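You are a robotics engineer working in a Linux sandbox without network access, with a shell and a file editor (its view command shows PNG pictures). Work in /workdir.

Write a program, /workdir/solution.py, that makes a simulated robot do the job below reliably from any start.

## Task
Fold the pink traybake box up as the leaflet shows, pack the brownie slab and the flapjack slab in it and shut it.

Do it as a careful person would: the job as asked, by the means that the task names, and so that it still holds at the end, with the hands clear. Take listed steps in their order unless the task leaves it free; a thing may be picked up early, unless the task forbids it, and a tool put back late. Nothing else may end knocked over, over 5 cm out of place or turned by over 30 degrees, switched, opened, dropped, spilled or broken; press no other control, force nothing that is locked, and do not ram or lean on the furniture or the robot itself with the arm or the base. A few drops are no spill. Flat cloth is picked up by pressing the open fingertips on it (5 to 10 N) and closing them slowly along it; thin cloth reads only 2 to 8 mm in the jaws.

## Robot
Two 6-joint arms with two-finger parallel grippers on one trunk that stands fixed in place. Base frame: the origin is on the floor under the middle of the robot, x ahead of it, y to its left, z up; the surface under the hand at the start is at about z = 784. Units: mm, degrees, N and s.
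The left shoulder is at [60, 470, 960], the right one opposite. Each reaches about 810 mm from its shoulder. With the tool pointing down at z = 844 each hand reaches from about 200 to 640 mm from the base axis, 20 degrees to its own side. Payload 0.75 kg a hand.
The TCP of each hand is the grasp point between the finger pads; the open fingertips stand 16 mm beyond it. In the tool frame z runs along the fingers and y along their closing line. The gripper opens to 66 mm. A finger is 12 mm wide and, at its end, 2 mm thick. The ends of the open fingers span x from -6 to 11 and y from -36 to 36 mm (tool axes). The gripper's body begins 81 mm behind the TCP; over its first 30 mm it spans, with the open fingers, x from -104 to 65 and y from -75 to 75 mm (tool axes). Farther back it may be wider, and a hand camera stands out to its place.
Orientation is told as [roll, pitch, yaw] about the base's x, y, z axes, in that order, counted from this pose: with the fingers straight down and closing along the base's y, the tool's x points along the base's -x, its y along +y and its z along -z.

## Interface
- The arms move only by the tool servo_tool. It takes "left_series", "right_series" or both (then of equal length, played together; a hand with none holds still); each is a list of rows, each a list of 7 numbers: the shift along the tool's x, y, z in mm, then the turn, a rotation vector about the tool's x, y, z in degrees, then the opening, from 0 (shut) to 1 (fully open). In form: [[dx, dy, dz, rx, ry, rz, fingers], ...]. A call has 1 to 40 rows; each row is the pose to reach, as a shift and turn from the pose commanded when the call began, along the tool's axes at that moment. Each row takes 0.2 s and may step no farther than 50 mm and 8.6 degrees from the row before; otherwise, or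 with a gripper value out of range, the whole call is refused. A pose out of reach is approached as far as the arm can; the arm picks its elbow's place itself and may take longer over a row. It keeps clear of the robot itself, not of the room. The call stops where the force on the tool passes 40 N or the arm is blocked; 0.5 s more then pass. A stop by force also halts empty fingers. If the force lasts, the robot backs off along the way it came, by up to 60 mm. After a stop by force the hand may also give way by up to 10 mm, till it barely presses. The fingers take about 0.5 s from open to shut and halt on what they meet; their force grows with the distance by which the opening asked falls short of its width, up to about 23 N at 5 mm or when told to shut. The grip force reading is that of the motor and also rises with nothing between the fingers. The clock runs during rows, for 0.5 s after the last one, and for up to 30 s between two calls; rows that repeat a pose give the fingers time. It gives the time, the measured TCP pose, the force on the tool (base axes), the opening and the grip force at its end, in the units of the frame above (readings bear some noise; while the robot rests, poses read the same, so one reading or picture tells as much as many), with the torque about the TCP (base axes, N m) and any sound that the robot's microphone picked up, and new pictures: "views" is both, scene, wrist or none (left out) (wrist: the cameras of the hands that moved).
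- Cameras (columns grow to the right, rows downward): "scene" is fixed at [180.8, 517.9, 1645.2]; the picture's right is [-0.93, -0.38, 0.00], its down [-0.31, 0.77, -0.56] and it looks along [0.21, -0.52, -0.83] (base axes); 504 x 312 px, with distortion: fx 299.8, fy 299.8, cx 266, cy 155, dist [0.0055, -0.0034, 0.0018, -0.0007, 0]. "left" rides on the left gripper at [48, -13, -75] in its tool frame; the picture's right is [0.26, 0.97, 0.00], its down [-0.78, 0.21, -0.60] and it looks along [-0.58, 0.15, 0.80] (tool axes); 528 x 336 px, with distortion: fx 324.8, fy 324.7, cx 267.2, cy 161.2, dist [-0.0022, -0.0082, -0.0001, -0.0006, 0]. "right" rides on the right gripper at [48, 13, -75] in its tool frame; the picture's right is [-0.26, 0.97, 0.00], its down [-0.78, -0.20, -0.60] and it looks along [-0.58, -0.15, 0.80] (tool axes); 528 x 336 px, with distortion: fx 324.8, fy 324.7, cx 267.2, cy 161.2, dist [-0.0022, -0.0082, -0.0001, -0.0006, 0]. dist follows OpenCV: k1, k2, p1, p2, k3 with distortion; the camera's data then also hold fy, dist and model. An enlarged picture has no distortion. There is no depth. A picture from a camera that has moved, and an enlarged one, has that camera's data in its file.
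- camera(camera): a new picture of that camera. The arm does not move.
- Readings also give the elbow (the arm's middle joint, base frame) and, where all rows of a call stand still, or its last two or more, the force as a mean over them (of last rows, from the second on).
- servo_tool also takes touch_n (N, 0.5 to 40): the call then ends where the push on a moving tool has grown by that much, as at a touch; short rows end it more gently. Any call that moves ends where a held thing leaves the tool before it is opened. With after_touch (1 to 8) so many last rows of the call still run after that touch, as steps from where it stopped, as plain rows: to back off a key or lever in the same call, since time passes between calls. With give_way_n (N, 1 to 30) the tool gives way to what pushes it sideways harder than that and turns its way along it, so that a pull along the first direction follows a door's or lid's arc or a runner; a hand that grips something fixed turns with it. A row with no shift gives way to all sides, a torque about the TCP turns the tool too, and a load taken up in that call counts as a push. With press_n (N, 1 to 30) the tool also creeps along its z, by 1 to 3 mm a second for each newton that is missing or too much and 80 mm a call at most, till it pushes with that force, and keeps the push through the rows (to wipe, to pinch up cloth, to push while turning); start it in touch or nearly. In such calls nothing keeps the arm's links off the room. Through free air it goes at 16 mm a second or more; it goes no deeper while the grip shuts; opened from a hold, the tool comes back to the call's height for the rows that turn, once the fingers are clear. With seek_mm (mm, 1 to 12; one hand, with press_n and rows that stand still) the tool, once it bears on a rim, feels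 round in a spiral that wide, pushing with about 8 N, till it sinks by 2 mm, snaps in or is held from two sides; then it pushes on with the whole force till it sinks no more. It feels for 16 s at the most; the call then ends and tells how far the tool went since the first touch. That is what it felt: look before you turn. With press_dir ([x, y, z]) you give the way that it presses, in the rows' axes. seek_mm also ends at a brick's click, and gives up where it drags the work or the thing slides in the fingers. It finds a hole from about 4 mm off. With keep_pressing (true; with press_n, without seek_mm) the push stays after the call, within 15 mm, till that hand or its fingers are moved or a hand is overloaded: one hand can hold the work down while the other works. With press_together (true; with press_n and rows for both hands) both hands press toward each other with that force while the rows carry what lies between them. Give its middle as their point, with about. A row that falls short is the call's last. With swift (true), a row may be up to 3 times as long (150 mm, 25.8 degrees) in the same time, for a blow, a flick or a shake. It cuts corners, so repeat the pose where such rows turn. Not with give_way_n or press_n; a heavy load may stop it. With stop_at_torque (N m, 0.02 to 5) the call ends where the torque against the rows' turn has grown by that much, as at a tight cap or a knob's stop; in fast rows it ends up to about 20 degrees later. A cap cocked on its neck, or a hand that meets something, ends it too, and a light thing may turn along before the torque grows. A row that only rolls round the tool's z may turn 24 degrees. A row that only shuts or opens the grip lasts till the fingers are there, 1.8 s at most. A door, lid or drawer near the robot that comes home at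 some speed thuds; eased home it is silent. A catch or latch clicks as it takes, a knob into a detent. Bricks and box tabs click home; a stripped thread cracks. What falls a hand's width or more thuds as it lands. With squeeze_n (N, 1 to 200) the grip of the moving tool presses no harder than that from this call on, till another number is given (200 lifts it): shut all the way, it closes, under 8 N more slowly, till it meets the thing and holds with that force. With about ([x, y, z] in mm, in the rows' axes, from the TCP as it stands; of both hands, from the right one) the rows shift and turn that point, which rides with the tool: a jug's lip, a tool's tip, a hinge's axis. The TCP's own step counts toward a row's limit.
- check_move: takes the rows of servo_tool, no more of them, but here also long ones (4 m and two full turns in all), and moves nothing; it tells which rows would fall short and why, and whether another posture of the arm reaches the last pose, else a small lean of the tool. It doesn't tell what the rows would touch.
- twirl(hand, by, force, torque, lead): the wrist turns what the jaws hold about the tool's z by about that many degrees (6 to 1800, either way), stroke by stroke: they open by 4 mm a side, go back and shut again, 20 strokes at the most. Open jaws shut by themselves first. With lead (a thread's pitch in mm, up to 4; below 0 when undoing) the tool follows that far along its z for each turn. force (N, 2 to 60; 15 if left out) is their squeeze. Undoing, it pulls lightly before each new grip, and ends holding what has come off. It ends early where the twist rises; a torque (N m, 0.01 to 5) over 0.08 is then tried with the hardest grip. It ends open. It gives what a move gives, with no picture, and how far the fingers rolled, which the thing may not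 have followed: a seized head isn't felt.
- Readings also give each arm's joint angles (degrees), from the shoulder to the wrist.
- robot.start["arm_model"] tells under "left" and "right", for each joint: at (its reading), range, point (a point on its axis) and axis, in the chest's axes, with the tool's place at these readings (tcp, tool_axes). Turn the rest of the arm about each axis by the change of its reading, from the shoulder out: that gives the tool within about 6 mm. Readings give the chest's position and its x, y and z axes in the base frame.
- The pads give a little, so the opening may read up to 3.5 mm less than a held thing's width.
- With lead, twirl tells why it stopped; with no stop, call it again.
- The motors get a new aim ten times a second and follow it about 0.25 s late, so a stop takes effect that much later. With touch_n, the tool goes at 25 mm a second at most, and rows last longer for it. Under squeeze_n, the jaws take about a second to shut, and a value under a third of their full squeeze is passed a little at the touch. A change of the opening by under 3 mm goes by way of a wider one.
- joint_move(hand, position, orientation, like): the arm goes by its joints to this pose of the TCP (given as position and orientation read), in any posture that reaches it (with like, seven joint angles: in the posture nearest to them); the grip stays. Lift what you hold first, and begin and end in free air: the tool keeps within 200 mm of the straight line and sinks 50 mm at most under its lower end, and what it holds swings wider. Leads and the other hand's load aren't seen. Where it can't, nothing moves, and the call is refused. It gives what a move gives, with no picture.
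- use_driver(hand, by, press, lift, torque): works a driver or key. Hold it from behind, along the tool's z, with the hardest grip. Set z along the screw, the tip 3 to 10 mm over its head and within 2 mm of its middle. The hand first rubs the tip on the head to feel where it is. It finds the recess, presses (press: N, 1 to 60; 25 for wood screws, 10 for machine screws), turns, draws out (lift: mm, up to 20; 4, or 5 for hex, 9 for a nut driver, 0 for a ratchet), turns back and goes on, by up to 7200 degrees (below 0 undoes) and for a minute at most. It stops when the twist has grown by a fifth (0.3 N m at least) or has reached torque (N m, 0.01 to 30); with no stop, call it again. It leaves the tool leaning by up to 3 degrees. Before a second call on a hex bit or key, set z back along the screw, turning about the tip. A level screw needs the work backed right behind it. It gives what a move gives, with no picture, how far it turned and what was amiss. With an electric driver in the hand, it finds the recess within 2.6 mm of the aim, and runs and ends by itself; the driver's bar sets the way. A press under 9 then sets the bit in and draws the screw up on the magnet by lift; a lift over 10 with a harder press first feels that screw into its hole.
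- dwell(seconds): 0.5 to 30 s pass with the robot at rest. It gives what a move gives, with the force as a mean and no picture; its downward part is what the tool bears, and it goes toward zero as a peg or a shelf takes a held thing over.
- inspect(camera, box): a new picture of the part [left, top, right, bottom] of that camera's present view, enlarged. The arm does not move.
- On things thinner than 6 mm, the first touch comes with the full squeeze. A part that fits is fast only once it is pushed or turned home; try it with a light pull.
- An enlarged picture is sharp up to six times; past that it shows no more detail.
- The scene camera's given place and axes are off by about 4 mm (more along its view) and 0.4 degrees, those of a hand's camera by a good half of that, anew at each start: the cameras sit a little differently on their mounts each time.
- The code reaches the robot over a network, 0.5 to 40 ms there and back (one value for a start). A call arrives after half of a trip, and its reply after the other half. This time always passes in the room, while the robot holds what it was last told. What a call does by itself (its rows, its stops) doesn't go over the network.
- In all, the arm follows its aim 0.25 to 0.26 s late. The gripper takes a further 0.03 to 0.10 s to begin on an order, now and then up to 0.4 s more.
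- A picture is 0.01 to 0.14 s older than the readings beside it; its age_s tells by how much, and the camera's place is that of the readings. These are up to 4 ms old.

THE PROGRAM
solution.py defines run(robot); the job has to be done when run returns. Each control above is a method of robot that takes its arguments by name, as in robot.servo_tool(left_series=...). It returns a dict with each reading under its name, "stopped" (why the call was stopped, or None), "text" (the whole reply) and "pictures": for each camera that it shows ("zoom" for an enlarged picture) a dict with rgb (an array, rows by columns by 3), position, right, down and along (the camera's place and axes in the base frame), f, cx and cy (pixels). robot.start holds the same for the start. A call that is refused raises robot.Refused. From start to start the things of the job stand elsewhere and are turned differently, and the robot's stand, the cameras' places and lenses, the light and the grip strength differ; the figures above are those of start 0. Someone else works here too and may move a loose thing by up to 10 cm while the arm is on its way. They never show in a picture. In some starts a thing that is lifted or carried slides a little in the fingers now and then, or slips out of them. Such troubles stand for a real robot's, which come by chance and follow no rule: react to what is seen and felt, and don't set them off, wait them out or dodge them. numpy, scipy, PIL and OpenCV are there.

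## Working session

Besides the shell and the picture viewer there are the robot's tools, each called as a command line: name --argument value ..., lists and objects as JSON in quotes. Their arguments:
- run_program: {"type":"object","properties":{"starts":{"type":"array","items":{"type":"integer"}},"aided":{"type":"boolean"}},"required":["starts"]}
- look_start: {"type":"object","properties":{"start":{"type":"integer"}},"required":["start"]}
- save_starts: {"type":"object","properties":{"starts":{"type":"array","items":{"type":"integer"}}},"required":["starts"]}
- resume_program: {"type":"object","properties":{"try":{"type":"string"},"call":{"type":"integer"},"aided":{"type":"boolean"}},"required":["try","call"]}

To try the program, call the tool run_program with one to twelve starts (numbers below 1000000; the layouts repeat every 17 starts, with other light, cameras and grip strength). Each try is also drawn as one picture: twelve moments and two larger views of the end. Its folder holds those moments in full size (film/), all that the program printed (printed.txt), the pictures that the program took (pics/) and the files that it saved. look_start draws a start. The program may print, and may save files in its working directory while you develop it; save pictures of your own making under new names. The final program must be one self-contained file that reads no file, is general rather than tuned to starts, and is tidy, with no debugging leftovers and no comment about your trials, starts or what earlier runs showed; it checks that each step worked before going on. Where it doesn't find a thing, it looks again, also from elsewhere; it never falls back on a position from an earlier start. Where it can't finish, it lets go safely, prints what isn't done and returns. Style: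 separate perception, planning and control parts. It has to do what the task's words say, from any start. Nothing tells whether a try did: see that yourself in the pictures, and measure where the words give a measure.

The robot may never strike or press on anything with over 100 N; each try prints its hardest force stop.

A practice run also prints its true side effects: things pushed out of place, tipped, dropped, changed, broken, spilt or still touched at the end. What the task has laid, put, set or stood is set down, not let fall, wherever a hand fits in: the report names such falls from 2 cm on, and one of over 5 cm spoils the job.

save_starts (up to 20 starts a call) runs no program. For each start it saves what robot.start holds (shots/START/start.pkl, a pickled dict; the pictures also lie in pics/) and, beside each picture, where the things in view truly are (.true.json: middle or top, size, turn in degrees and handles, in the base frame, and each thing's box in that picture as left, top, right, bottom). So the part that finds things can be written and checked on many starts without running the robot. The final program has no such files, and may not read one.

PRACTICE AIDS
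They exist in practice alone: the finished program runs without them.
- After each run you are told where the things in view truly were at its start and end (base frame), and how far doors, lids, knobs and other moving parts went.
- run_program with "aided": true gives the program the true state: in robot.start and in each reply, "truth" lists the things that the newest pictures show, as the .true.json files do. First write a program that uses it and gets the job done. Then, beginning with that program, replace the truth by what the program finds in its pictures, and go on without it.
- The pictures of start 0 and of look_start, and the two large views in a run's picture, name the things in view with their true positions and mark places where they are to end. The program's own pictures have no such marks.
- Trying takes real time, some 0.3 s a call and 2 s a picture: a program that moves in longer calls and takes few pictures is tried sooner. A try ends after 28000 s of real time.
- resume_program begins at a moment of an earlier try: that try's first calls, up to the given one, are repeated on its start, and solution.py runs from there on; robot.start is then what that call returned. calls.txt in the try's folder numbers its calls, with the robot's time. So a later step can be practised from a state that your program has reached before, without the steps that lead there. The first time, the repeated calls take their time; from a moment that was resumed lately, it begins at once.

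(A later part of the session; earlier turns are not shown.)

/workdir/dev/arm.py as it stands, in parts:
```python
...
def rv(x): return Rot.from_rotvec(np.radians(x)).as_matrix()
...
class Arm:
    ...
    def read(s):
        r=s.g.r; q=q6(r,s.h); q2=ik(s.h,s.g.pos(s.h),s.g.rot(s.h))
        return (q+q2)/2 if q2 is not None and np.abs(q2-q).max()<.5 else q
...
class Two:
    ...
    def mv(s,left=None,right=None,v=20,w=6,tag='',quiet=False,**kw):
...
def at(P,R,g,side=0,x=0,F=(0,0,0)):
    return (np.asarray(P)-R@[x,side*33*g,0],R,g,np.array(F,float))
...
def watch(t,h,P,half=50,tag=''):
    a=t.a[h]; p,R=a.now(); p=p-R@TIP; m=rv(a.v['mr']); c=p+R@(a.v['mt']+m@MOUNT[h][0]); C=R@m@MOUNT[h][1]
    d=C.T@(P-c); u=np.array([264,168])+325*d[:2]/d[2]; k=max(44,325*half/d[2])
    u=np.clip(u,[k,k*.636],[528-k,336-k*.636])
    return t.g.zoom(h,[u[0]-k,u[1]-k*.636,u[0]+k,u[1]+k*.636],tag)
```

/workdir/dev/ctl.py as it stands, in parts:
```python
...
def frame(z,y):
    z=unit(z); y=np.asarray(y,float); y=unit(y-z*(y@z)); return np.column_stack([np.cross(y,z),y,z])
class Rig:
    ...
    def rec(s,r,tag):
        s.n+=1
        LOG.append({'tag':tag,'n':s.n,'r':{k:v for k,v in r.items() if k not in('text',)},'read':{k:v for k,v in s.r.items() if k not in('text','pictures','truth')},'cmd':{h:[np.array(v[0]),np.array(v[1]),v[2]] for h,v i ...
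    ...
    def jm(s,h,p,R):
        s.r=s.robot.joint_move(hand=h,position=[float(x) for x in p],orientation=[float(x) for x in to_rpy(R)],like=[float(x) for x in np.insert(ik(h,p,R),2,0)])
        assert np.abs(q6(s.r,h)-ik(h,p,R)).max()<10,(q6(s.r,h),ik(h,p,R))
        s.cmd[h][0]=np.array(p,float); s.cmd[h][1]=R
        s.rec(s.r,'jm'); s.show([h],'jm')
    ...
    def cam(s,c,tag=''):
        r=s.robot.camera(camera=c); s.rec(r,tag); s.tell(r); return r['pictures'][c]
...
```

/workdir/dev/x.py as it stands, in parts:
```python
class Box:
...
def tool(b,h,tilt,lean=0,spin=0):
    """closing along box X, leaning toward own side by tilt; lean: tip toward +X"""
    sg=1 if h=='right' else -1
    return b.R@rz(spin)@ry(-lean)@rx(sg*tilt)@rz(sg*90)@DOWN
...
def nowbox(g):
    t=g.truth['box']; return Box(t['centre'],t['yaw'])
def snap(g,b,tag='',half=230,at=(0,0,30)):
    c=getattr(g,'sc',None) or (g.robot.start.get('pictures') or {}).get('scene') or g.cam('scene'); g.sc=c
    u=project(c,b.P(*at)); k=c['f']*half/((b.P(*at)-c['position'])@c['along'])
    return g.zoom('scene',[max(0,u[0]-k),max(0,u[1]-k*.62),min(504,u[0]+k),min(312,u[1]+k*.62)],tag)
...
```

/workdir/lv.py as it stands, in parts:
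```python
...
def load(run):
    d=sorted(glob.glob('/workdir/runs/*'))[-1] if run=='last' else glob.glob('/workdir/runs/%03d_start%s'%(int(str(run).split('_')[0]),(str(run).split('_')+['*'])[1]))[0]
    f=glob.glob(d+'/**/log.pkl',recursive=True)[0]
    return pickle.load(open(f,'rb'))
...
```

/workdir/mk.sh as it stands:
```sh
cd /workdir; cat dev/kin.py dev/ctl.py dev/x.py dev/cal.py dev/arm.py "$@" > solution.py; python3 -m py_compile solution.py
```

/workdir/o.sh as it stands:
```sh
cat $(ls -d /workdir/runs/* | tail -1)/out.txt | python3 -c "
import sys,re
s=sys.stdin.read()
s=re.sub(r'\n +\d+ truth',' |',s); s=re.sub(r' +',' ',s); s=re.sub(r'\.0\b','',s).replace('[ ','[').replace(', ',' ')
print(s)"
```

run_program --starts '[28]' --aided true

```text
start 28: the program ran to its end; ended at 28 s after 23 calls; force stops 0; side effects: bake box left side is still touched; picture: runs/014_start28/film.png
truly, at the start (base frame, mm): pink traybake box middle [455.0, 19.0, 785.0], turned -4.0 degrees; brownie slab middle [311.0, -239.0, 793.0], turned 87.0 degrees; pink traybake box inside top [455.0, 21.0, 787.0], turned -4.0 degrees; flapjack slab middle [487.0, -265.0, 793.0], turned -16.0 degrees; pink traybake box left side middle [344.0, 28.0, 785.0], turned to -0.0 degrees (shut 90.0, open 0.0); pink traybake box left back ear middle [352.0, 130.0, 785.0], turned to 0.0 degrees (shut 90.0, open 0.0); pink traybake box left front ear middle [336.0, -75.0, 785.0], turned to -0.0 degrees (shut 90.0, open 0.0); pink traybake box back wall middle [463.0, 125.0, 785.0], turned to -0.0 degrees (shut 90.0, open 0.0); pink traybake box front wall middle [447.0, -87.0, 785.0], turned to -0.0 degrees (shut 90.0, open 0.0); pink traybake box left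 lid wing middle [372.0, 237.0, 785.0], turned to 0.0 degrees (shut 90.0, open 0.0); pink traybake box wall top middle [444.0, -120.0, 785.0], turned to -0.0 degrees (shut 90.0, open 0.0); pink traybake box lid middle [471.0, 226.0, 785.0], turned to 0.0 degrees (shut 90.0, open 0.0); pink traybake box right side middle [566.0, 10.0, 785.0], turned to -0.0 degrees (shut 90.0, open 0.0); pink traybake box inner wall middle [442.0, -152.0, 785.0], turned to 0.0 degrees (shut 90.0, open 0.0); pink traybake box right back ear middle [574.0, 113.0, 785.0], turned to 0.0 degrees (shut 90.0, open 0.0); pink traybake box right front ear middle [558.0, -92.0, 785.0], turned to -0.0 degrees (shut 90.0, open 0.0)
truly, at the end (base frame, mm): pink traybake box middle [437.0, 23.0, 785.0], turned -6.0 degrees; brownie slab middle [311.0, -239.0, 793.0], turned 87.0 degrees; pink traybake box inside top [437.0, 24.0, 787.0], turned -6.0 degrees; flapjack slab middle [487.0, -265.0, 793.0], turned -16.0 degrees; pink traybake box left side middle [327.0, 34.0, 785.0], turned to 0.0 degrees (shut 90.0, open 0.0); pink traybake box left front ear middle [316.0, -68.0, 785.0], turned to 0.1 degrees (shut 90.0, open 0.0); pink traybake box left back ear middle [337.0, 136.0, 785.0], turned to 0.1 degrees (shut 90.0, open 0.0); pink traybake box front wall middle [426.0, -83.0, 785.0], turned to 0.0 degrees (shut 90.0, open 0.0); pink traybake box wall top middle [423.0, -116.0, 785.0], turned to 0.0 degrees (shut 90.0, open 0.0); pink traybake box inner wall middle [420.0, -148.0, 785.0], turned to 0.0 degrees (shut 90.0, open 0.0); pink traybake box back wall middle [448.0, 128.0, 785.0], turned to 0.0 degrees (shut 90.0, open 0.0); pink traybake box left lid wing middle [360.0, 243.0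, 785.0], turned to 0.0 degrees (shut 90.0, open 0.0); pink traybake box right front ear middle [537.0, -91.0, 785.0], turned to 0.0 degrees (shut 90.0, open 0.0); pink traybake box right side middle [548.0, 11.0, 785.0], turned to -0.0 degrees (shut 90.0, open 0.0); pink traybake box lid middle [458.0, 229.0, 785.0], turned to -0.0 degrees (shut 90.0, open 0.0); pink traybake box right back ear middle [558.0, 113.0, 785.0], turned to 0.0 degrees (shut 90.0, open 0.0)
truly, parts that move: pink traybake box left side turns from 90 (shut) to 0 (open) degrees: -0 at the start, -0 to 12.8 on the way, 0 at the end; pink traybake box left back ear turns from 90 (shut) to 0 (open) degrees: 0 at the start, 0 to 0.1 on the way, 0.1 at the end; pink traybake box left front ear turns from 90 (shut) to 0 (open) degrees: -0 at the start, -0 to 0.1 on the way, 0.1 at the end; pink traybake box back wall turns from 90 (shut) to 0 (open) degrees: -0 at the start, -0 to 0.1 on the way, 0 at the end; pink traybake box front wall turns from 90 (shut) to 0 (open) degrees: -0 at the start, -0 to 0.1 on the way, 0 at the end; pink traybake box left lid wing turns from 90 (shut) to 0 (open) degrees: 0 at the start, 0 to 0 on the way, 0 at the end; pink traybake box wall top turns from 90 (shut) to 0 (open) degrees: -0 at the start, -0 to -0 on the way, 0 at the end; pink traybake box lid turns from 90 (shut) to 0 (open) degrees: 0 at the start, -0.1 to 0 on the way, -0 at the end
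```

```bash
cd /workdir && sh o.sh | cut -c1-220; python3 lv.py last -r -c3
```

```text
[[-0. 1. 0.]
 [1. 0. 0.]
 [0. 0. -1.]]
5 l [-111.5 19.4 7. ] err [-0. -0.6 -0.6] F [1 0 2] w65 | ([455 19 785] -4 0) | ([455 19 785] -4 0) 
7 l [-111.9 19.8 1. ] err [-0.4 -0.2 -0.6] F [1 -2 16] w65 | ([455 19 785] -4 0) | ([455 19 785] -4 0) 
9 squeeze l [-110.9 20.2 1. ] err [0.6 0.2 -0.7] F [2 -3 18] w61 | ([454 19 785] -5 0) | ([454 19 785] -5 0) 
11 rot4 l [-110.5 20.3 4.5] err [0.9 0.3 -0.5] F [-4 6 13] w61 | ([454 19 785] -5 0) LS=7 | ([454 19 785] -5 0) LS=7
13 rot10 l [-110.1 20.3 7.9] err [1. 0.3 -0.2] F [-5 6 14] w61 | ([454 19 785] -5 0) LS=13 | ([454 19 785] -5 0) LS=13
15 rot20 l [-105.2 21.9 9.3] err [4.5 1.9 -3.9] F [-1 2 6] w37 | ([448 21 785] -5 0) | ([448 21 785] -5 0) 
17 rot35 l [-106.7 22.5 7.6] err [-0.8 2.5 -12.8] F [-6 6 2] w0 | ([438 22 785] -6 0) | ([438 22 785] -6 0) 
19 rot20 l [-109.4 24.1 2.9] err [0.3 4.1 -10.4] F [7 -8 0] w0 | ([438 23 785] -6 0) | ([438 23 785] -6 0) 
21 rot0 l [-109.3 24.4 2.4] err [2.2 4.4 -0.4] F [4 -3 7] w0 | ([437 23 785] -6 0) | ([437 23 785] -6 0) | ([437 23 785] -6 0) 

10
```

View /workdir/pics/m.png

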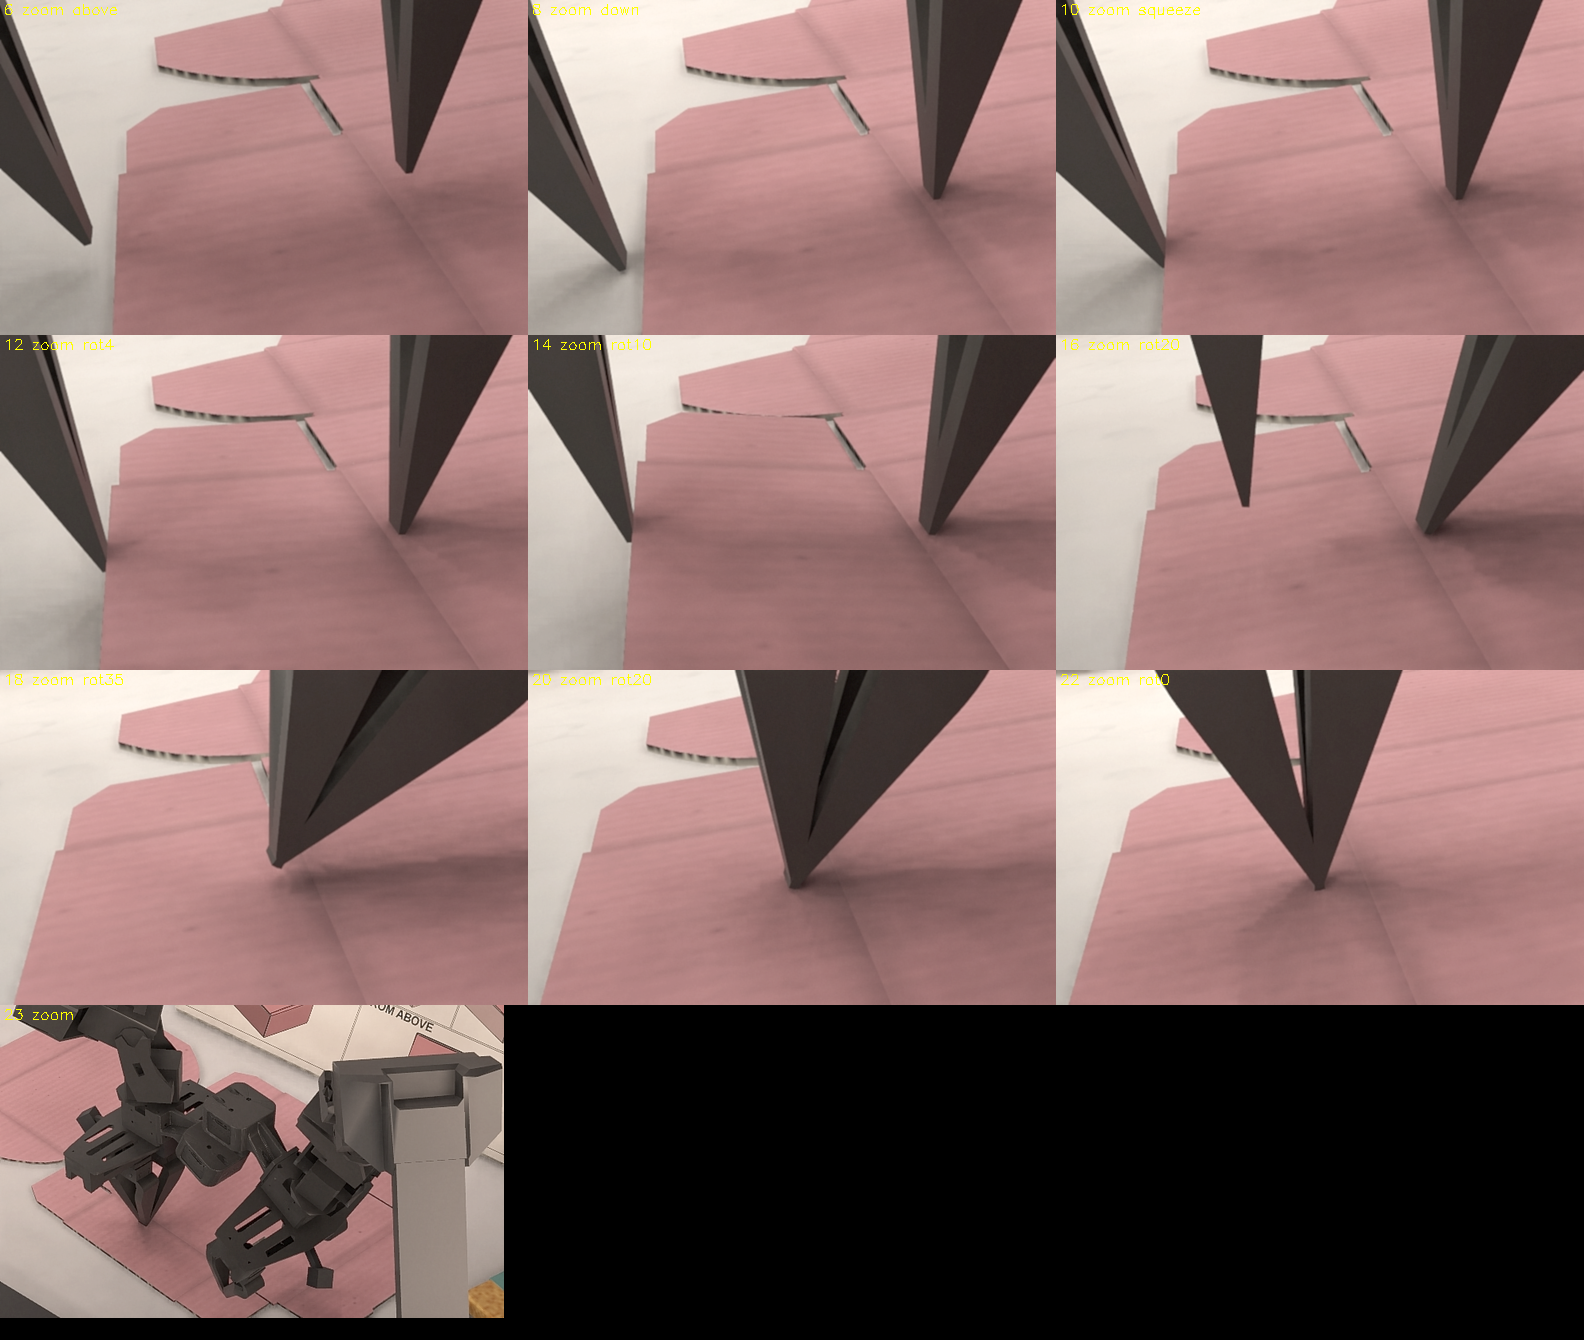

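```bash
cd /workdir && cat > dev/e5.py <<'EOF'
def main(g):
    b=Box([455,19.1],-4.43); t=Two(g,28,b)
    t.jm('right',at(b.P(-110,-130,120),tool(b,'right',30),1))
    t.jm('left',at(b.P(-110,20,120),tool(b,'left',0),1))
    t.mv(right=[at(b.P(-110,-150,15),tool(b,'right',38),1)],quiet=1)
    def P(a,z=0,grip=1,F=0,w=66):
        R=tool(b,'left',0,-a); p,R,_,F=at(b.P(-78.5-(66-w)/2,0,2.8+z),R,w/66,1,F=(0,0,-F)); return p,R,grip,F
    W=lambda tag:watch(t,'right',b.P(-115,0,18),45,tag)
    t.mv(left=[P(-2.5,30)],quiet=1); t.mv(left=[P(-2.5,6)],v=8,quiet=1)
    t.mv(left=[P(-2.5,0),P(-2.5,0,1,9),P(-2.5,0,1,18)],v=3,quiet=1)
    t.mv(left=[P(-2.5,0,0,18)]*4,squeeze_n=12,tag='squeeze'); W('squeeze')
    w=g.r['left_grip_width']
    for a in (4,10,15,20,28,36,45):
        t.mv(left=[P(a,0,0,14,w)],w=2,tag='rot%d'%a); W('rot%d'%a)
        if g.r['left_grip_width']<50: return
    for a in (30,):
        t.mv(left=[P(a,0,0,10,w)],w=2,tag='rot%d'%a); W('rot%d'%a)
    t.mv(left=[P(a,0,1,10)]*3,w=2,tag='open'); W('open')
    snap(g,b)
EOF
sh mk.sh dev/e5.py
```

```text
(no output)
```

run_program --starts '[28]' --aided true

```text
start 28: the program ran to its end; ended at 24 s after 18 calls; force stops 0; side effects: bake box is still touched; bake box left side is still touched; picture: runs/015_start28/film.png
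truly, at the start (base frame, mm): pink traybake box middle [455.0, 19.0, 785.0], turned -4.0 degrees; brownie slab middle [311.0, -239.0, 793.0], turned 87.0 degrees; pink traybake box inside top [455.0, 21.0, 787.0], turned -4.0 degrees; flapjack slab middle [487.0, -265.0, 793.0], turned -16.0 degrees; pink traybake box left side middle [344.0, 28.0, 785.0], turned to -0.0 degrees (shut 90.0, open 0.0); pink traybake box left back ear middle [352.0, 130.0, 785.0], turned to 0.0 degrees (shut 90.0, open 0.0); pink traybake box left front ear middle [336.0, -75.0, 785.0], turned to -0.0 degrees (shut 90.0, open 0.0); pink traybake box back wall middle [463.0, 125.0, 785.0], turned to -0.0 degrees (shut 90.0, open 0.0); pink traybake box front wall middle [447.0, -87.0, 785.0], turned to -0.0 degrees (shut 90.0, open 0.0); pink traybake box left lid wing middle [372.0, 237.0, 785.0], turned to 0.0 degrees (shut 90.0, open 0.0); pink traybake box wall top middle [444.0, -120.0, 785.0], turned to -0.0 degrees (shut 90.0, open 0.0); pink traybake box lid middle [471.0, 226.0, 785.0], turned to 0.0 degrees (shut 90.0, open 0.0); pink traybake box right side middle [566.0, 10.0, 785.0], turned to -0.0 degrees (shut 90.0, open 0.0); pink traybake box inner wall middle [442.0, -152.0, 785.0], turned to 0.0 degrees (shut 90.0, open 0.0); pink traybake box right back ear middle [574.0, 113.0, 785.0], turned to 0.0 degrees (shut 90.0, open 0.0); pink traybake box right front ear middle [558.0, -92.0, 785.0], turned to -0.0 degrees (shut 90.0, open 0.0)
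truly, at the end (base frame, mm): pink traybake box middle [454.0, 19.0, 785.0], turned -5.0 degrees; brownie slab middle [311.0, -239.0, 793.0], turned 87.0 degrees; pink traybake box inside top [454.0, 21.0, 787.0], turned -5.0 degrees; flapjack slab middle [487.0, -265.0, 793.0], turned -16.0 degrees; pink traybake box left side middle [347.0, 27.0, 800.0], turned to 30.8 degrees (shut 90.0, open 0.0); pink traybake box left front ear middle [339.0, -75.0, 800.0], turned to 0.0 degrees (shut 90.0, open 0.0); pink traybake box left back ear middle [355.0, 130.0, 800.0], turned to 0.1 degrees (shut 90.0, open 0.0); pink traybake box inner wall middle [440.0, -152.0, 785.0], turned to -0.0 degrees (shut 90.0, open 0.0); pink traybake box wall top middle [443.0, -120.0, 785.0], turned to -0.0 degrees (shut 90.0, open 0.0); pink traybake box front wall middle [446.0, -87.0, 785.0], turned to 0.0 degrees (shut 90.0, open 0.0); pink traybake box back wall middle [462.0, 125.0, 785.0], turned to 0.1 degrees (shut 90.0, open 0.0); pink traybake box right side middle [565.0, 10.0, 785.0], turned to -0.0 degrees (shut 90.0, open 0.0); pink traybake box left lid wing middle [371.0, 237.0, 785.0], turned to 0.0 degrees (shut 90.0, open 0.0); pink traybake box right front ear middle [556.0, -92.0, 785.0], turned to -0.0 degrees (shut 90.0, open 0.0); pink traybake box lid middle [470.0, 226.0, 785.0], turned to -0.1 degrees (shut 90.0, open 0.0); pink traybake box right back ear middle [573.0, 112.0, 785.0], turned to 0.0 degrees (shut 90.0, open 0.0)
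truly, parts that move: pink traybake box left side turns from 90 (shut) to 0 (open) degrees: -0 at the start, -0 to 30.8 on the way, 30.8 at the end; pink traybake box left back ear turns from 90 (shut) to 0 (open) degrees: 0 at the start, 0 to 0.1 on the way, 0.1 at the end; pink traybake box left front ear turns from 90 (shut) to 0 (open) degrees: -0 at the start, -0 to -0 on the way, 0 at the end; pink traybake box back wall turns from 90 (shut) to 0 (open) degrees: -0 at the start, -0 to 0.1 on the way, 0.1 at the end; pink traybake box front wall turns from 90 (shut) to 0 (open) degrees: -0 at the start, -0 to -0 on the way, 0 at the end; pink traybake box left lid wing turns from 90 (shut) to 0 (open) degrees: 0 at the start, 0 to 0 on the way, 0 at the end; pink traybake box wall top turns from 90 (shut) to 0 (open) degrees: -0 at the start, -0 to -0 on the way, -0 at the end; pink traybake box lid turns from 90 (shut) to 0 (open) degrees: 0 at the start, -0.1 to 0 on the way, -0.1 at the end
exception
```

```bash
cd /workdir && sh o.sh | cut -c1-220; python3 lv.py last -r -c3
```

```text
7 squeeze l [-111. 0. 1.] err [0.5 0. -0.4] F [0 0 22] w60 | ([454 19 785] -5 0) | ([454 19 785] -5 0) 
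9 rot4 l [-111.2 0.1 4.2] err [0.2 0.1 -0.7] F [-4 6 17] w60 | ([454 19 785] -5 0) LS=7 | ([454 19 785] -5 0) LS=7
11 rot10 l [-110.6 -0. 7.7] err [0.4 -0. -0.4] F [-5 6 16] w60 | ([454 19 785] -5 0) LS=13 | ([454 19 785] -5 0) LS=13
13 rot15 l [-110.1 -0. 10.5] err [0.4 -0. -0.2] F [-6 7 17] w60 | ([454 19 785] -5 0) LS=18 | ([454 19 785] -5 0) LS=18
15 rot20 l [-109.6 -0.3 13. ] err [0.1 -0.3 -0.2] F [-6 7 19] w59 | ([454 19 785] -5 0) LS=24 | ([454 19 785] -5 0) LS=24
17 rot28 l [-109.5 -1.2 16.8] err [-1.5 -1.2 -0.3] F [-4 5 18] w56 | ([454 19 785] -5 0) LS=31 | ([454 19 785] -5 0) LS=31
Traceback (most recent call last):
 File "solution.py" line 121 in run
 try: main(g)
 ~~~~^^^
 File "solution.py" line 224 in main
 t.mv(left=[P(a,0,0,14,w)],w=2,tag='rot%d'%a); W('rot%d'%a)
 ~~~~^^^^^^^^^^^^^^^^^^^^^^^^^^^^^^^^^^^^^^^^
 File "solution.py" line 192 in mv
 for h in ways: rows[h].append(s.a[h].row(cur[h][0]+t*(nxt[h][0]-cur[h][0]),cur[h][1]@rv(r[h]*t),cur[h][2]+t*(nxt[h][2]-cur[h][2]),cur[h][3]+t*(nxt[h][3]-cur[h][3])))
 ~~~~~~~~~~^^^^^^^^^^^^^^^^^^^^^^^^^^^^^^^^^^^^^^^^^^^^^^^^^^^^^^^^^^^^^^^^^^^^^^^^^^^^^^^^^^^^^^^^^^^^^^^^^^^^^^^^^^^^^^^^^^^^^^^^^^^^
 File "solution.py" line 177 in row
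 q=s.solve(p,R); q=q+s.C*(jac(s.h,q,p)[:3].T@F); s.dirn=np.clip(s.dirn+(q-s.q)/.05,-1,1); s.q=q; s.pose=(p,R,g,F)
 File "solution.py" line 172 in solve
 q=ik(s.h,pc,Rc); assert q is not None,('reach',s.h,p)
 ^^^^^^^^^^^^^
AssertionError: ('reach' 'left' array([349.1 27.3 803.8]))

6
```

View /workdir/pics/m.png

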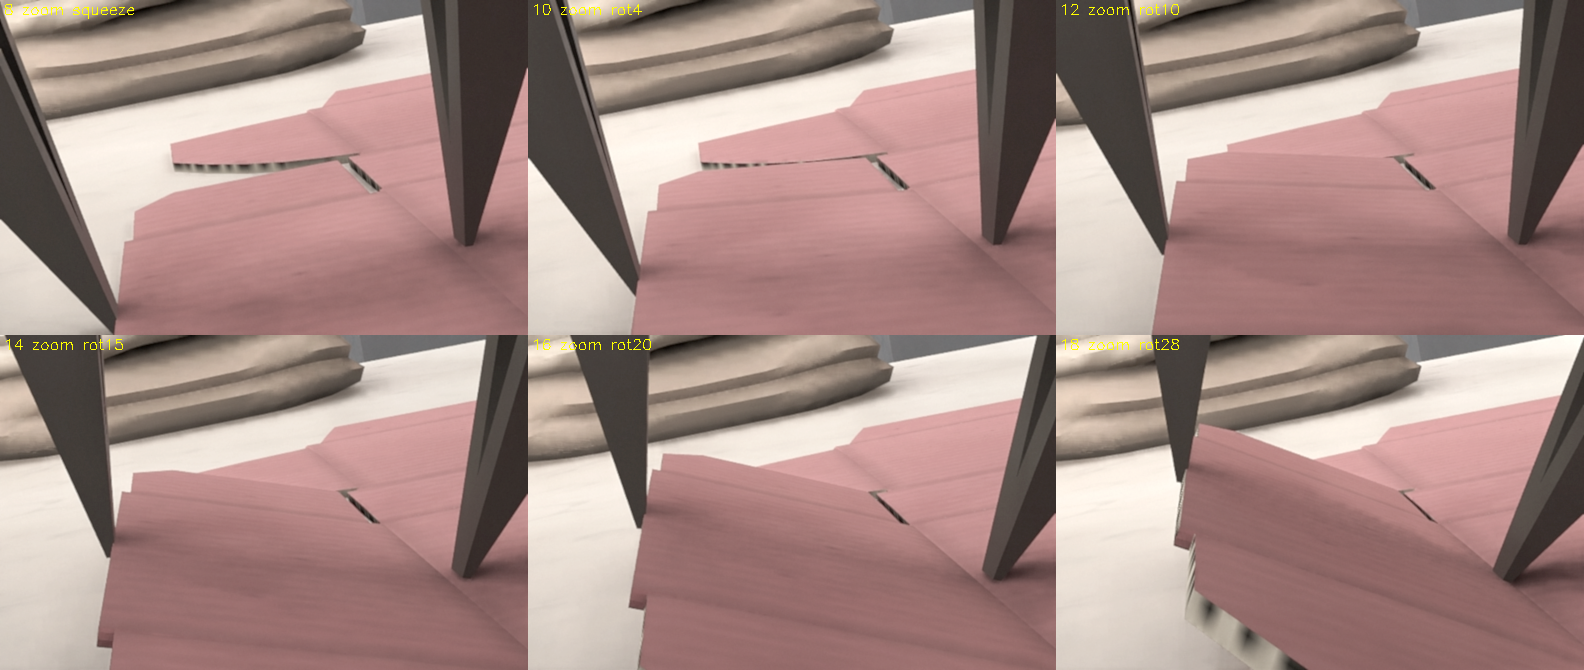

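```bash
cd /workdir
cat > st.py <<'EOF'
import sys; from lv import load
L=load(sys.argv[1]); n=int(sys.argv[2]); e=[e for e in L if e['n']==n][0]
open('/workdir/dev/state.py','w').write('STATE=%r\n'%{h:[v[0].tolist(),v[1].tolist(),float(v[2])] for h,v in e['cmd'].items()})
EOF
cat > dev/e6.py <<'EOF'
def pinch(t,h,H,out,width,ang,sq=12,flip=1):
    g=t.g; ax=np.cross(out,[0,0,1.]); R0=frame([0,0,-1],-flip*np.array(out)); I=H+np.array(out)*(width+3.5-66)
    def P(a,z=0,grip=1,F=0,w=66):
        R=rv(ax*a)@R0; p,R,_,F=at(I+np.array(out)*(66-w)/2+[0,0,2.8+z],R,w/66,flip,F=(0,0,-F)); return p,R,grip,F
    M=lambda *w,**k:t.mv(**{h:list(w)},**k)
    M(P(-2.5,70),quiet=1); M(P(-2.5,6),v=12,quiet=1)
    M(P(-2.5,0),P(-2.5,0,1,9),P(-2.5,0,1,18),v=3,quiet=1)
    M(*[P(-2.5,0,0,18)]*4,squeeze_n=sq,tag='squeeze'); w=g.r[h+'_grip_width']
    for a in ang:
        M(P(a,0,0,18,w),w=3,tag='rot%d'%a)
    M(*[P(a,0,1,2)]*3,tag='open',squeeze_n=200); M(P(a,20),v=5,tag='up'); M(P(a,60),P(0,100),tag='away')
def main(g):
    b=Box([455,19.1],-4.43); t=Two(g,28,b)
    t.jm('right',at(b.P(-110,-230,120),tool(b,'right',30),1))
    t.jm('left',at(b.P(-110,20,120),tool(b,'left',0),1))
    g.cam('scene')
    pinch(t,'left',b.P(77,225,0),b.R[:,0],51.3,(15,30,45,55),flip=-1)
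    snap(g,b,at=(0,150,0)); b=nowbox(g)
    pinch(t,'left',b.P(-81.5,20,0),-b.R[:,0],59.2,(15,30))
    snap(g,b,at=(0,150,0))
EOF
sh mk.sh dev/e6.py
```

```text
(no output)
```

run_program --starts '[28]' --aided true

```text
start 28: the program ran to its end; ended at 52 s after 25 calls; force stops 0; side effects: none; picture: runs/016_start28/film.png
truly, at the start (base frame, mm): pink traybake box middle [455.0, 19.0, 785.0], turned -4.0 degrees; brownie slab middle [311.0, -239.0, 793.0], turned 87.0 degrees; pink traybake box inside top [455.0, 21.0, 787.0], turned -4.0 degrees; flapjack slab middle [487.0, -265.0, 793.0], turned -16.0 degrees; pink traybake box left side middle [344.0, 28.0, 785.0], turned to -0.0 degrees (shut 90.0, open 0.0); pink traybake box left back ear middle [352.0, 130.0, 785.0], turned to 0.0 degrees (shut 90.0, open 0.0); pink traybake box left front ear middle [336.0, -75.0, 785.0], turned to -0.0 degrees (shut 90.0, open 0.0); pink traybake box back wall middle [463.0, 125.0, 785.0], turned to -0.0 degrees (shut 90.0, open 0.0); pink traybake box front wall middle [447.0, -87.0, 785.0], turned to -0.0 degrees (shut 90.0, open 0.0); pink traybake box left lid wing middle [372.0, 237.0, 785.0], turned to 0.0 degrees (shut 90.0, open 0.0); pink traybake box wall top middle [444.0, -120.0, 785.0], turned to -0.0 degrees (shut 90.0, open 0.0); pink traybake box lid middle [471.0, 226.0, 785.0], turned to 0.0 degrees (shut 90.0, open 0.0); pink traybake box right side middle [566.0, 10.0, 785.0], turned to -0.0 degrees (shut 90.0, open 0.0); pink traybake box inner wall middle [442.0, -152.0, 785.0], turned to 0.0 degrees (shut 90.0, open 0.0); pink traybake box right back ear middle [574.0, 113.0, 785.0], turned to 0.0 degrees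 (shut 90.0, open 0.0); pink traybake box right front ear middle [558.0, -92.0, 785.0], turned to -0.0 degrees (shut 90.0, open 0.0)
truly, at the end (base frame, mm): pink traybake box middle [459.0, 19.0, 785.0], turned -4.0 degrees; brownie slab middle [311.0, -239.0, 793.0], turned 87.0 degrees; pink traybake box inside top [459.0, 21.0, 787.0], turned -4.0 degrees; flapjack slab middle [487.0, -265.0, 793.0], turned -16.0 degrees; pink traybake box left side middle [349.0, 26.0, 791.0], turned to 11.5 degrees (shut 90.0, open 0.0); pink traybake box left back ear middle [355.0, 129.0, 791.0], turned to 0.1 degrees (shut 90.0, open 0.0); pink traybake box left front ear middle [343.0, -76.0, 791.0], turned to 0.1 degrees (shut 90.0, open 0.0); pink traybake box back wall middle [466.0, 125.0, 785.0], turned to 0.0 degrees (shut 90.0, open 0.0); pink traybake box inner wall middle [448.0, -152.0, 785.0], turned to -0.0 degrees (shut 90.0, open 0.0); pink traybake box wall top middle [450.0, -120.0, 785.0], turned to -0.0 degrees (shut 90.0, open 0.0); pink traybake box front wall middle [453.0, -87.0, 785.0], turned to 0.2 degrees (shut 90.0, open 0.0); pink traybake box left lid wing middle [373.0, 236.0, 785.0], turned to 0.4 degrees (shut 90.0, open 0.0); pink traybake box lid middle [472.0, 226.0, 785.0], turned to -0.0 degrees (shut 90.0, open 0.0); pink traybake box right side middle [570.0, 12.0, 785.0], turned to 0.1 degrees (shut 90.0, open 0.0); pink traybake box right back ear middle [576.0, 115.0, 785.0], turned to 0.1 degrees (shut 90.0, open 0.0); pink traybake box right front ear middle [564.0, -90.0, 785.0], turned to 0.2 degrees (shut 90.0, open 0.0)
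truly, parts that move: pink traybake box left side turns from 90 (shut) to 0 (open) degrees: -0 at the start, -0 to 33.4 on the way, 11.5 at the end; pink traybake box left back ear turns from 90 (shut) to 0 (open) degrees: 0 at the start, 0 to 0.1 on the way, 0.1 at the end; pink traybake box left front ear turns from 90 (shut) to 0 (open) degrees: -0 at the start, -0 to 0.1 on the way, 0.1 at the end; pink traybake box back wall turns from 90 (shut) to 0 (open) degrees: -0 at the start, -0.1 to 0.1 on the way, 0 at the end; pink traybake box front wall turns from 90 (shut) to 0 (open) degrees: -0 at the start, -0 to 0.2 on the way, 0.2 at the end; pink traybake box left lid wing turns from 90 (shut) to 0 (open) degrees: 0 at the start, 0 to 0.4 on the way, 0.4 at the end; pink traybake box wall top turns from 90 (shut) to 0 (open) degrees: -0 at the start, -0 to -0 on the way, -0 at the end; pink traybake box lid turns from 90 (shut) to 0 (open) degrees: 0 at the start, -0.1 to 0.1 on the way, -0 at the end
```

```bash
cd /workdir && sh o.sh | cut -c1-220; python3 lv.py last -r -c3
```

```text
 3 truth ([455 19 785] -4 0) 
7 squeeze l [99.5 225.6 1.5] err [0.8 0.6 0.1] F [6 -2 26] w58 | ([457 19 785] -5 0) 
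8 rot15 l [95.2 227. 10.5] err [-2.6 2. 0.1] F [8 -4 14] w57 | ([456 20 785] -4 0) RLW=20
9 rot30 l [86.7 228.2 12.2] err [-8.2 3.2 -5.3] F [-1 -1 14] w36 | ([456 20 785] -4 0) RLW=9
10 rot45 l [77.3 229.2 4.9] err [-12.9 4.2 -18.8] F [1 -2 -1] w0 | ([459 21 785] -5 0) RLW=9
11 rot55 l [75.9 229. 4.8] err [-10.4 4. -22.1] F [3 -1 15] w0 | ([459 21 785] -5 0) RLW=9
12 open l [86.4 226.9 32.4] err [1.6 1.9 2.5] F [-1 1 -1] w65 | ([457 21 785] -4 0) RLW=9
13 up l [85.8 224.2 52.6] err [1.1 -0.8 2.8] F [1 -1 -3] w65 | ([457 20 785] -4 0) RLW=9
14 away l [97.8 224.9 103. ] err [-1. -0.1 0.2] F [-8 4 0] w65 | ([457 20 785] -4 0) RLW=9 | ([457 20 785] -4 0) RLW=9
19 squeeze l [-109. 21.6 0.9] err [0.4 1.4 -0.4] F [3 -4 21] w61 | ([456 21 785] -4 0) 
20 rot15 l [-108.2 21.4 10.2] err [0.2 1.1 -0.5] F [-4 7 20] w60 | ([456 21 785] -4 0) LS=18
21 rot30 l [-106.2 20.5 17.6] err [-0.9 0.3 -0.5] F [-3 5 21] w57 | ([456 21 785] -4 0) LS=33
22 open l [-102.7 15.9 27.5] err [2.3 -4.3 8.2] F [5 -5 0] w65 | ([459 19 785] -4 0) LS=12
23 up l [-105.3 19.6 38.7] err [-0.3 -0.6 -0.6] F [0 -1 -3] w65 | ([459 19 785] -4 0) LS=12
24 away l [-110.1 18.9 103.3] err [-0.7 -1.3 0.5] F [5 -7 0] w65 | ([459 19 785] -4 0) LS=12 | ([459 19 785] -4 0) LS=12

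3
```

```bash
cd /workdir && python3 st.py 16 24 && cat > dev/e7.py <<'EOF'
def main(g):
    b=Box([459.3,19.1],-3.5); t=Two(g,28,b)
    g.cam('scene')
    RR=tool(b,'right',38); RL=tool(b,'left',15,25)
    def P(psi,r=48,R=RL):
        a=np.radians(psi); return at(b.P(-81.5-r*np.cos(a)-1.4*np.sin(a),35,1.4+r*np.sin(a)-1.4*np.cos(a)),R,1,-1)
    t.mv(left=[at(b.P(-150,35,50),RL,1,-1)],quiet=1)
    t.mv(right=[at(b.P(30,-45,100),RR,1),at(b.P(30,-45,12),RR,1,0,5)],quiet=1)
    t.mv(right=[at(b.P(30,-45,3),RR,1,0,5),at(b.P(30,-45,3),RR,1,0,5,F=(0,0,-15))],v=4,quiet=1)
    t.mv(left=[P(3,68)],v=8,quiet=1)
    def ang(tag):
        T={x['name']:x for x in g.r['truth']}; print(tag,'t%.0f'%g.r['clock'],T['pink traybake box left side']['now'],T['pink traybake box']['centre'],T['pink traybake box']['tilt'],g.r['left_force'],end='; ')
    def arc(a,c):
        t.mv(left=[P(x) for x in np.linspace(a,c,int(abs(c-a)/10)+2)[1:]],quiet=1); ang(c)
    def dw(s): g.r=g.robot.dwell(seconds=s); g.rec(g.r,'dw'); ang('dw')
    t.mv(left=[P(3,54),P(10,52),P(25,50)],v=4,quiet=1); ang(25)
    arc(25,60); arc(60,25); dw(10); print()
    arc(25,90); arc(90,45); dw(10); print()
    arc(45,90); dw(10); arc(90,45); dw(10); print()
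    arc(45,90); arc(90,45); print()
    arc(45,115); arc(115,60); dw(10); dw(30); print()
    snap(g,b)
    arc(60,140); snap(g,b); arc(140,80); dw(10); print()
    snap(g,b)
EOF
sh mk.sh dev/state.py dev/e7.py
```

```text
(no output)
```

resume_program --try "016_start28" --call 24 --aided true

```text
start 28: the program ran to its end; ended at 178 s after 29 calls; force stops 0; side effects: bake box is still touched; bake box left side is still touched; picture: runs/017_start28/film.png
truly, at the start (base frame, mm): pink traybake box middle [455.0, 19.0, 785.0], turned -4.0 degrees; brownie slab middle [311.0, -239.0, 793.0], turned 87.0 degrees; pink traybake box inside top [455.0, 21.0, 787.0], turned -4.0 degrees; flapjack slab middle [487.0, -265.0, 793.0], turned -16.0 degrees; pink traybake box left side middle [344.0, 28.0, 785.0], turned to -0.0 degrees (shut 90.0, open 0.0); pink traybake box left back ear middle [352.0, 130.0, 785.0], turned to 0.0 degrees (shut 90.0, open 0.0); pink traybake box left front ear middle [336.0, -75.0, 785.0], turned to -0.0 degrees (shut 90.0, open 0.0); pink traybake box back wall middle [463.0, 125.0, 785.0], turned to -0.0 degrees (shut 90.0, open 0.0); pink traybake box front wall middle [447.0, -87.0, 785.0], turned to -0.0 degrees (shut 90.0, open 0.0); pink traybake box left lid wing middle [372.0, 237.0, 785.0], turned to 0.0 degrees (shut 90.0, open 0.0); pink traybake box wall top middle [444.0, -120.0, 785.0], turned to -0.0 degrees (shut 90.0, open 0.0); pink traybake box lid middle [471.0, 226.0, 785.0], turned to 0.0 degrees (shut 90.0, open 0.0); pink traybake box right side middle [566.0, 10.0, 785.0], turned to -0.0 degrees (shut 90.0, open 0.0); pink traybake box inner wall middle [442.0, -152.0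, 785.0], turned to 0.0 degrees (shut 90.0, open 0.0); pink traybake box right back ear middle [574.0, 113.0, 785.0], turned to 0.0 degrees (shut 90.0, open 0.0); pink traybake box right front ear middle [558.0, -92.0, 785.0], turned to -0.0 degrees (shut 90.0, open 0.0)
truly, at the end (base frame, mm): pink traybake box middle [459.0, 19.0, 785.0], turned -4.0 degrees; brownie slab middle [311.0, -239.0, 793.0], turned 87.0 degrees; pink traybake box inside top [459.0, 21.0, 787.0], turned -4.0 degrees; flapjack slab middle [487.0, -265.0, 793.0], turned -16.0 degrees; pink traybake box left side middle [372.0, 25.0, 814.0], turned to 77.9 degrees (shut 90.0, open 0.0); pink traybake box front wall middle [453.0, -87.0, 785.0], turned to 0.1 degrees (shut 90.0, open 0.0); pink traybake box left back ear middle [378.0, 127.0, 814.0], turned to -1.2 degrees (shut 90.0, open 0.0); pink traybake box wall top middle [451.0, -120.0, 785.0], turned to -0.0 degrees (shut 90.0, open 0.0); pink traybake box right side middle [570.0, 12.0, 785.0], turned to 0.1 degrees (shut 90.0, open 0.0); pink traybake box right front ear middle [564.0, -90.0, 785.0], turned to 0.2 degrees (shut 90.0, open 0.0); pink traybake box inner wall middle [449.0, -152.0, 785.0], turned to -0.0 degrees (shut 90.0, open 0.0); pink traybake box back wall middle [466.0, 125.0, 785.0], turned to 0.0 degrees (shut 90.0, open 0.0); pink traybake box left front ear middle [365.0, -78.0, 814.0], turned to -1.2 degrees (shut 90.0, open 0.0); pink traybake box right back ear middle [576.0, 115.0, 785.0], turned to 0.1 degrees (shut 90.0, open 0.0); pink traybake box left lid wing middle [373.0, 236.0, 785.0], turned to 0.3 degrees (shut 90.0, open 0.0); pink traybake box lid middle [472.0, 226.0, 785.0], turned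 to -0.0 degrees (shut 90.0, open 0.0)
truly, parts that move: pink traybake box left side turns from 90 (shut) to 0 (open) degrees: -0 at the start, -0 to 135 on the way, 77.9 at the end; pink traybake box left back ear turns from 90 (shut) to 0 (open) degrees: 0 at the start, -1.2 to 0.1 on the way, -1.2 at the end; pink traybake box left front ear turns from 90 (shut) to 0 (open) degrees: -0 at the start, -1.2 to 0.1 on the way, -1.2 at the end; pink traybake box back wall turns from 90 (shut) to 0 (open) degrees: -0 at the start, -0.1 to 0.1 on the way, 0 at the end; pink traybake box front wall turns from 90 (shut) to 0 (open) degrees: -0 at the start, -0 to 0.2 on the way, 0.1 at the end; pink traybake box left lid wing turns from 90 (shut) to 0 (open) degrees: 0 at the start, 0 to 0.4 on the way, 0.3 at the end; pink traybake box wall top turns from 90 (shut) to 0 (open) degrees: -0 at the start, -0 to -0 on the way, -0 at the end; pink traybake box lid turns from 90 (shut) to 0 (open) degrees: 0 at the start, -0.1 to 0.1 on the way, -0 at the end
```

```bash
cd /workdir && sh o.sh | cut -c1-420; python3 lv.py last -r -c2
```

```text
 1 truth ([459 19 785] -4 0) LS=12
25 t63 24.9 [459 19 785] 0 [-0.7 -0.2 -5.2]; 60 t64 50.7 [459 19 785] 0 [-3.8 3.1 -2.5]; 25 t66 29.3 [459 19 785] 0 [0 -1 2.6]; dw t76 27.4 [459 19 785] 0 [-0.6 -0.4 1.6]; 
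90 t78 80.6 [459 19 785] 0 [-6.3 5.7 0.9]; 45 t80 46.6 [459 19 785] 0 [1.6 -2.1 1.1]; dw t90 45.1 [459 19 785] 0 [0.5 -1.5 0.7]; 
90 t92 81.7 [459 19 785] 0 [-6.5 7 1.8]; dw t102 84.5 [459 19 785] 0 [-3.9 3.9 0.8]; 45 t104 48.3 [459 19 785] 0 [0.6 -1.3 0.8]; dw t114 48.1 [459 19 785] 0 [-1.2 1.1 -0.2]; 
90 t116 82.6 [459 19 785] 0 [-5.7 5.8 1]; 45 t118 48.6 [459 19 785] 0 [0.1 -1.6 1]; 
115 t120 109.8 [459 19 785] 0 [-6.7 5.7 1]; 60 t122 60.8 [459 19 785] 0 [2.8 -5.9 -2.5]; dw t132 60.6 [459 19 785] 0 [2.7 -2.4 -2.5]; dw t163 61.4 [459 19 785] 0 [1.1 -1.3 -1.6]; | ([459 19 785] -4 0) LS=61 | ([459 19 785] -4 0) LS=61
140 t165 134.9 [459 19 785] 0 [-7.5 7.1 3.1]; 26 truth ([459 19 785] -4 0) LBE=-1 LFE=-1 LS=135
80 t167 79 [459 19 785] 0 [2.8 -4.4 -2.1]; dw t178 77.9 [459 19 785] 0 [0.9 -3.1 -1.9]; | ([459 19 785] -4 0) LBE=-1 LFE=-1 LS=78

5
```

```bash
cd /workdir && python3 - <<'EOF'
s=open('dev/e7.py').read()
s=s[:s.index("    arc(25,60)")]+'''    arc(25,65); arc(65,8); dw(5); print()
    arc(8,98); arc(98,15); dw(5); print()
    arc(15,125); arc(125,20); dw(5); dw(30); print()
    arc(20,125); dw(20); arc(125,20); dw(5); print()
    arc(20,150); arc(150,30); dw(5); print()
    arc(30,170); snap(g,b); arc(170,30); dw(5); dw(30); print()
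    arc(30,178); arc(178,30); dw(5); print()
    snap(g,b)
'''
s=s.replace("b.P(30,-45","b.P(48,-55")
open('dev/e7.py','w').write(s)
EOF
sh mk.sh dev/state.py dev/e7.py
```

```text
(no output)
```

resume_program --try "016_start28" --call 24 --aided true

```text
start 28: the program ran to its end; ended at 215 s after 31 calls; force stops 1, the hardest at 40 N; side effects: bake box is still touched; bake box left side is still touched; picture: runs/018_start28/film.png
truly, at the start (base frame, mm): pink traybake box middle [455.0, 19.0, 785.0], turned -4.0 degrees; brownie slab middle [311.0, -239.0, 793.0], turned 87.0 degrees; pink traybake box inside top [455.0, 21.0, 787.0], turned -4.0 degrees; flapjack slab middle [487.0, -265.0, 793.0], turned -16.0 degrees; pink traybake box left side middle [344.0, 28.0, 785.0], turned to -0.0 degrees (shut 90.0, open 0.0); pink traybake box left back ear middle [352.0, 130.0, 785.0], turned to 0.0 degrees (shut 90.0, open 0.0); pink traybake box left front ear middle [336.0, -75.0, 785.0], turned to -0.0 degrees (shut 90.0, open 0.0); pink traybake box back wall middle [463.0, 125.0, 785.0], turned to -0.0 degrees (shut 90.0, open 0.0); pink traybake box front wall middle [447.0, -87.0, 785.0], turned to -0.0 degrees (shut 90.0, open 0.0); pink traybake box left lid wing middle [372.0, 237.0, 785.0], turned to 0.0 degrees (shut 90.0, open 0.0); pink traybake box wall top middle [444.0, -120.0, 785.0], turned to -0.0 degrees (shut 90.0, open 0.0); pink traybake box lid middle [471.0, 226.0, 785.0], turned to 0.0 degrees (shut 90.0, open 0.0); pink traybake box right side middle [566.0, 10.0, 785.0], turned to -0.0 degrees (shut 90.0, open 0.0); pink traybake box inner wall middle [442.0, -152.0, 785.0], turned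 to 0.0 degrees (shut 90.0, open 0.0); pink traybake box right back ear middle [574.0, 113.0, 785.0], turned to 0.0 degrees (shut 90.0, open 0.0); pink traybake box right front ear middle [558.0, -92.0, 785.0], turned to -0.0 degrees (shut 90.0, open 0.0)
truly, at the end (base frame, mm): pink traybake box middle [465.0, 15.0, 785.0], turned -4.0 degrees; brownie slab middle [311.0, -239.0, 793.0], turned 87.0 degrees; pink traybake box inside top [466.0, 17.0, 787.0], turned -4.0 degrees; flapjack slab middle [487.0, -265.0, 793.0], turned -16.0 degrees; pink traybake box left side middle [410.0, 19.0, 799.0], turned to 152.9 degrees (shut 90.0, open 0.0); pink traybake box front wall middle [458.0, -91.0, 785.0], turned to 0.6 degrees (shut 90.0, open 0.0); pink traybake box left back ear middle [406.0, 110.0, 820.0], turned to -55.1 degrees (shut 90.0, open 0.0); pink traybake box right front ear middle [569.0, -95.0, 786.0], turned to 0.9 degrees (shut 90.0, open 0.0); pink traybake box back wall middle [473.0, 121.0, 785.0], turned to 0.2 degrees (shut 90.0, open 0.0); pink traybake box right side middle [576.0, 7.0, 785.0], turned to 0.3 degrees (shut 90.0, open 0.0); pink traybake box wall top middle [456.0, -124.0, 786.0], turned to -0.2 degrees (shut 90.0, open 0.0); pink traybake box left front ear middle [393.0, -70.0, 820.0], turned to -55.2 degrees (shut 90.0, open 0.0); pink traybake box inner wall middle [454.0, -156.0, 786.0], turned to -0.2 degrees (shut 90.0, open 0.0); pink traybake box right back ear middle [583.0, 110.0, 785.0], turned to 0.2 degrees (shut 90.0, open 0.0); pink traybake box lid middle [480.0, 222.0, 785.0], turned to -0.3 degrees (shut 90.0, open 0.0); pink traybake box left lid wing middle [381.0, 232.0, 785.0], turned to 0.3 degrees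 (shut 90.0, open 0.0)
truly, parts that move: pink traybake box left side turns from 90 (shut) to 0 (open) degrees: -0 at the start, -0 to 153.1 on the way, 152.9 at the end; pink traybake box left back ear turns from 90 (shut) to 0 (open) degrees: 0 at the start, -55.8 to 0.1 on the way, -55.1 at the end; pink traybake box left front ear turns from 90 (shut) to 0 (open) degrees: -0 at the start, -55.9 to 0.1 on the way, -55.2 at the end; pink traybake box back wall turns from 90 (shut) to 0 (open) degrees: -0 at the start, -0 to 0.5 on the way, 0.2 at the end; pink traybake box front wall turns from 90 (shut) to 0 (open) degrees: -0 at the start, -0 to 0.6 on the way, 0.6 at the end; pink traybake box left lid wing turns from 90 (shut) to 0 (open) degrees: 0 at the start, 0 to 0.4 on the way, 0.3 at the end; pink traybake box wall top turns from 90 (shut) to 0 (open) degrees: -0 at the start, -0.2 to -0 on the way, -0.2 at the end; pink traybake box lid turns from 90 (shut) to 0 (open) degrees: 0 at the start, -0.7 to 0 on the way, -0.3 at the end
```

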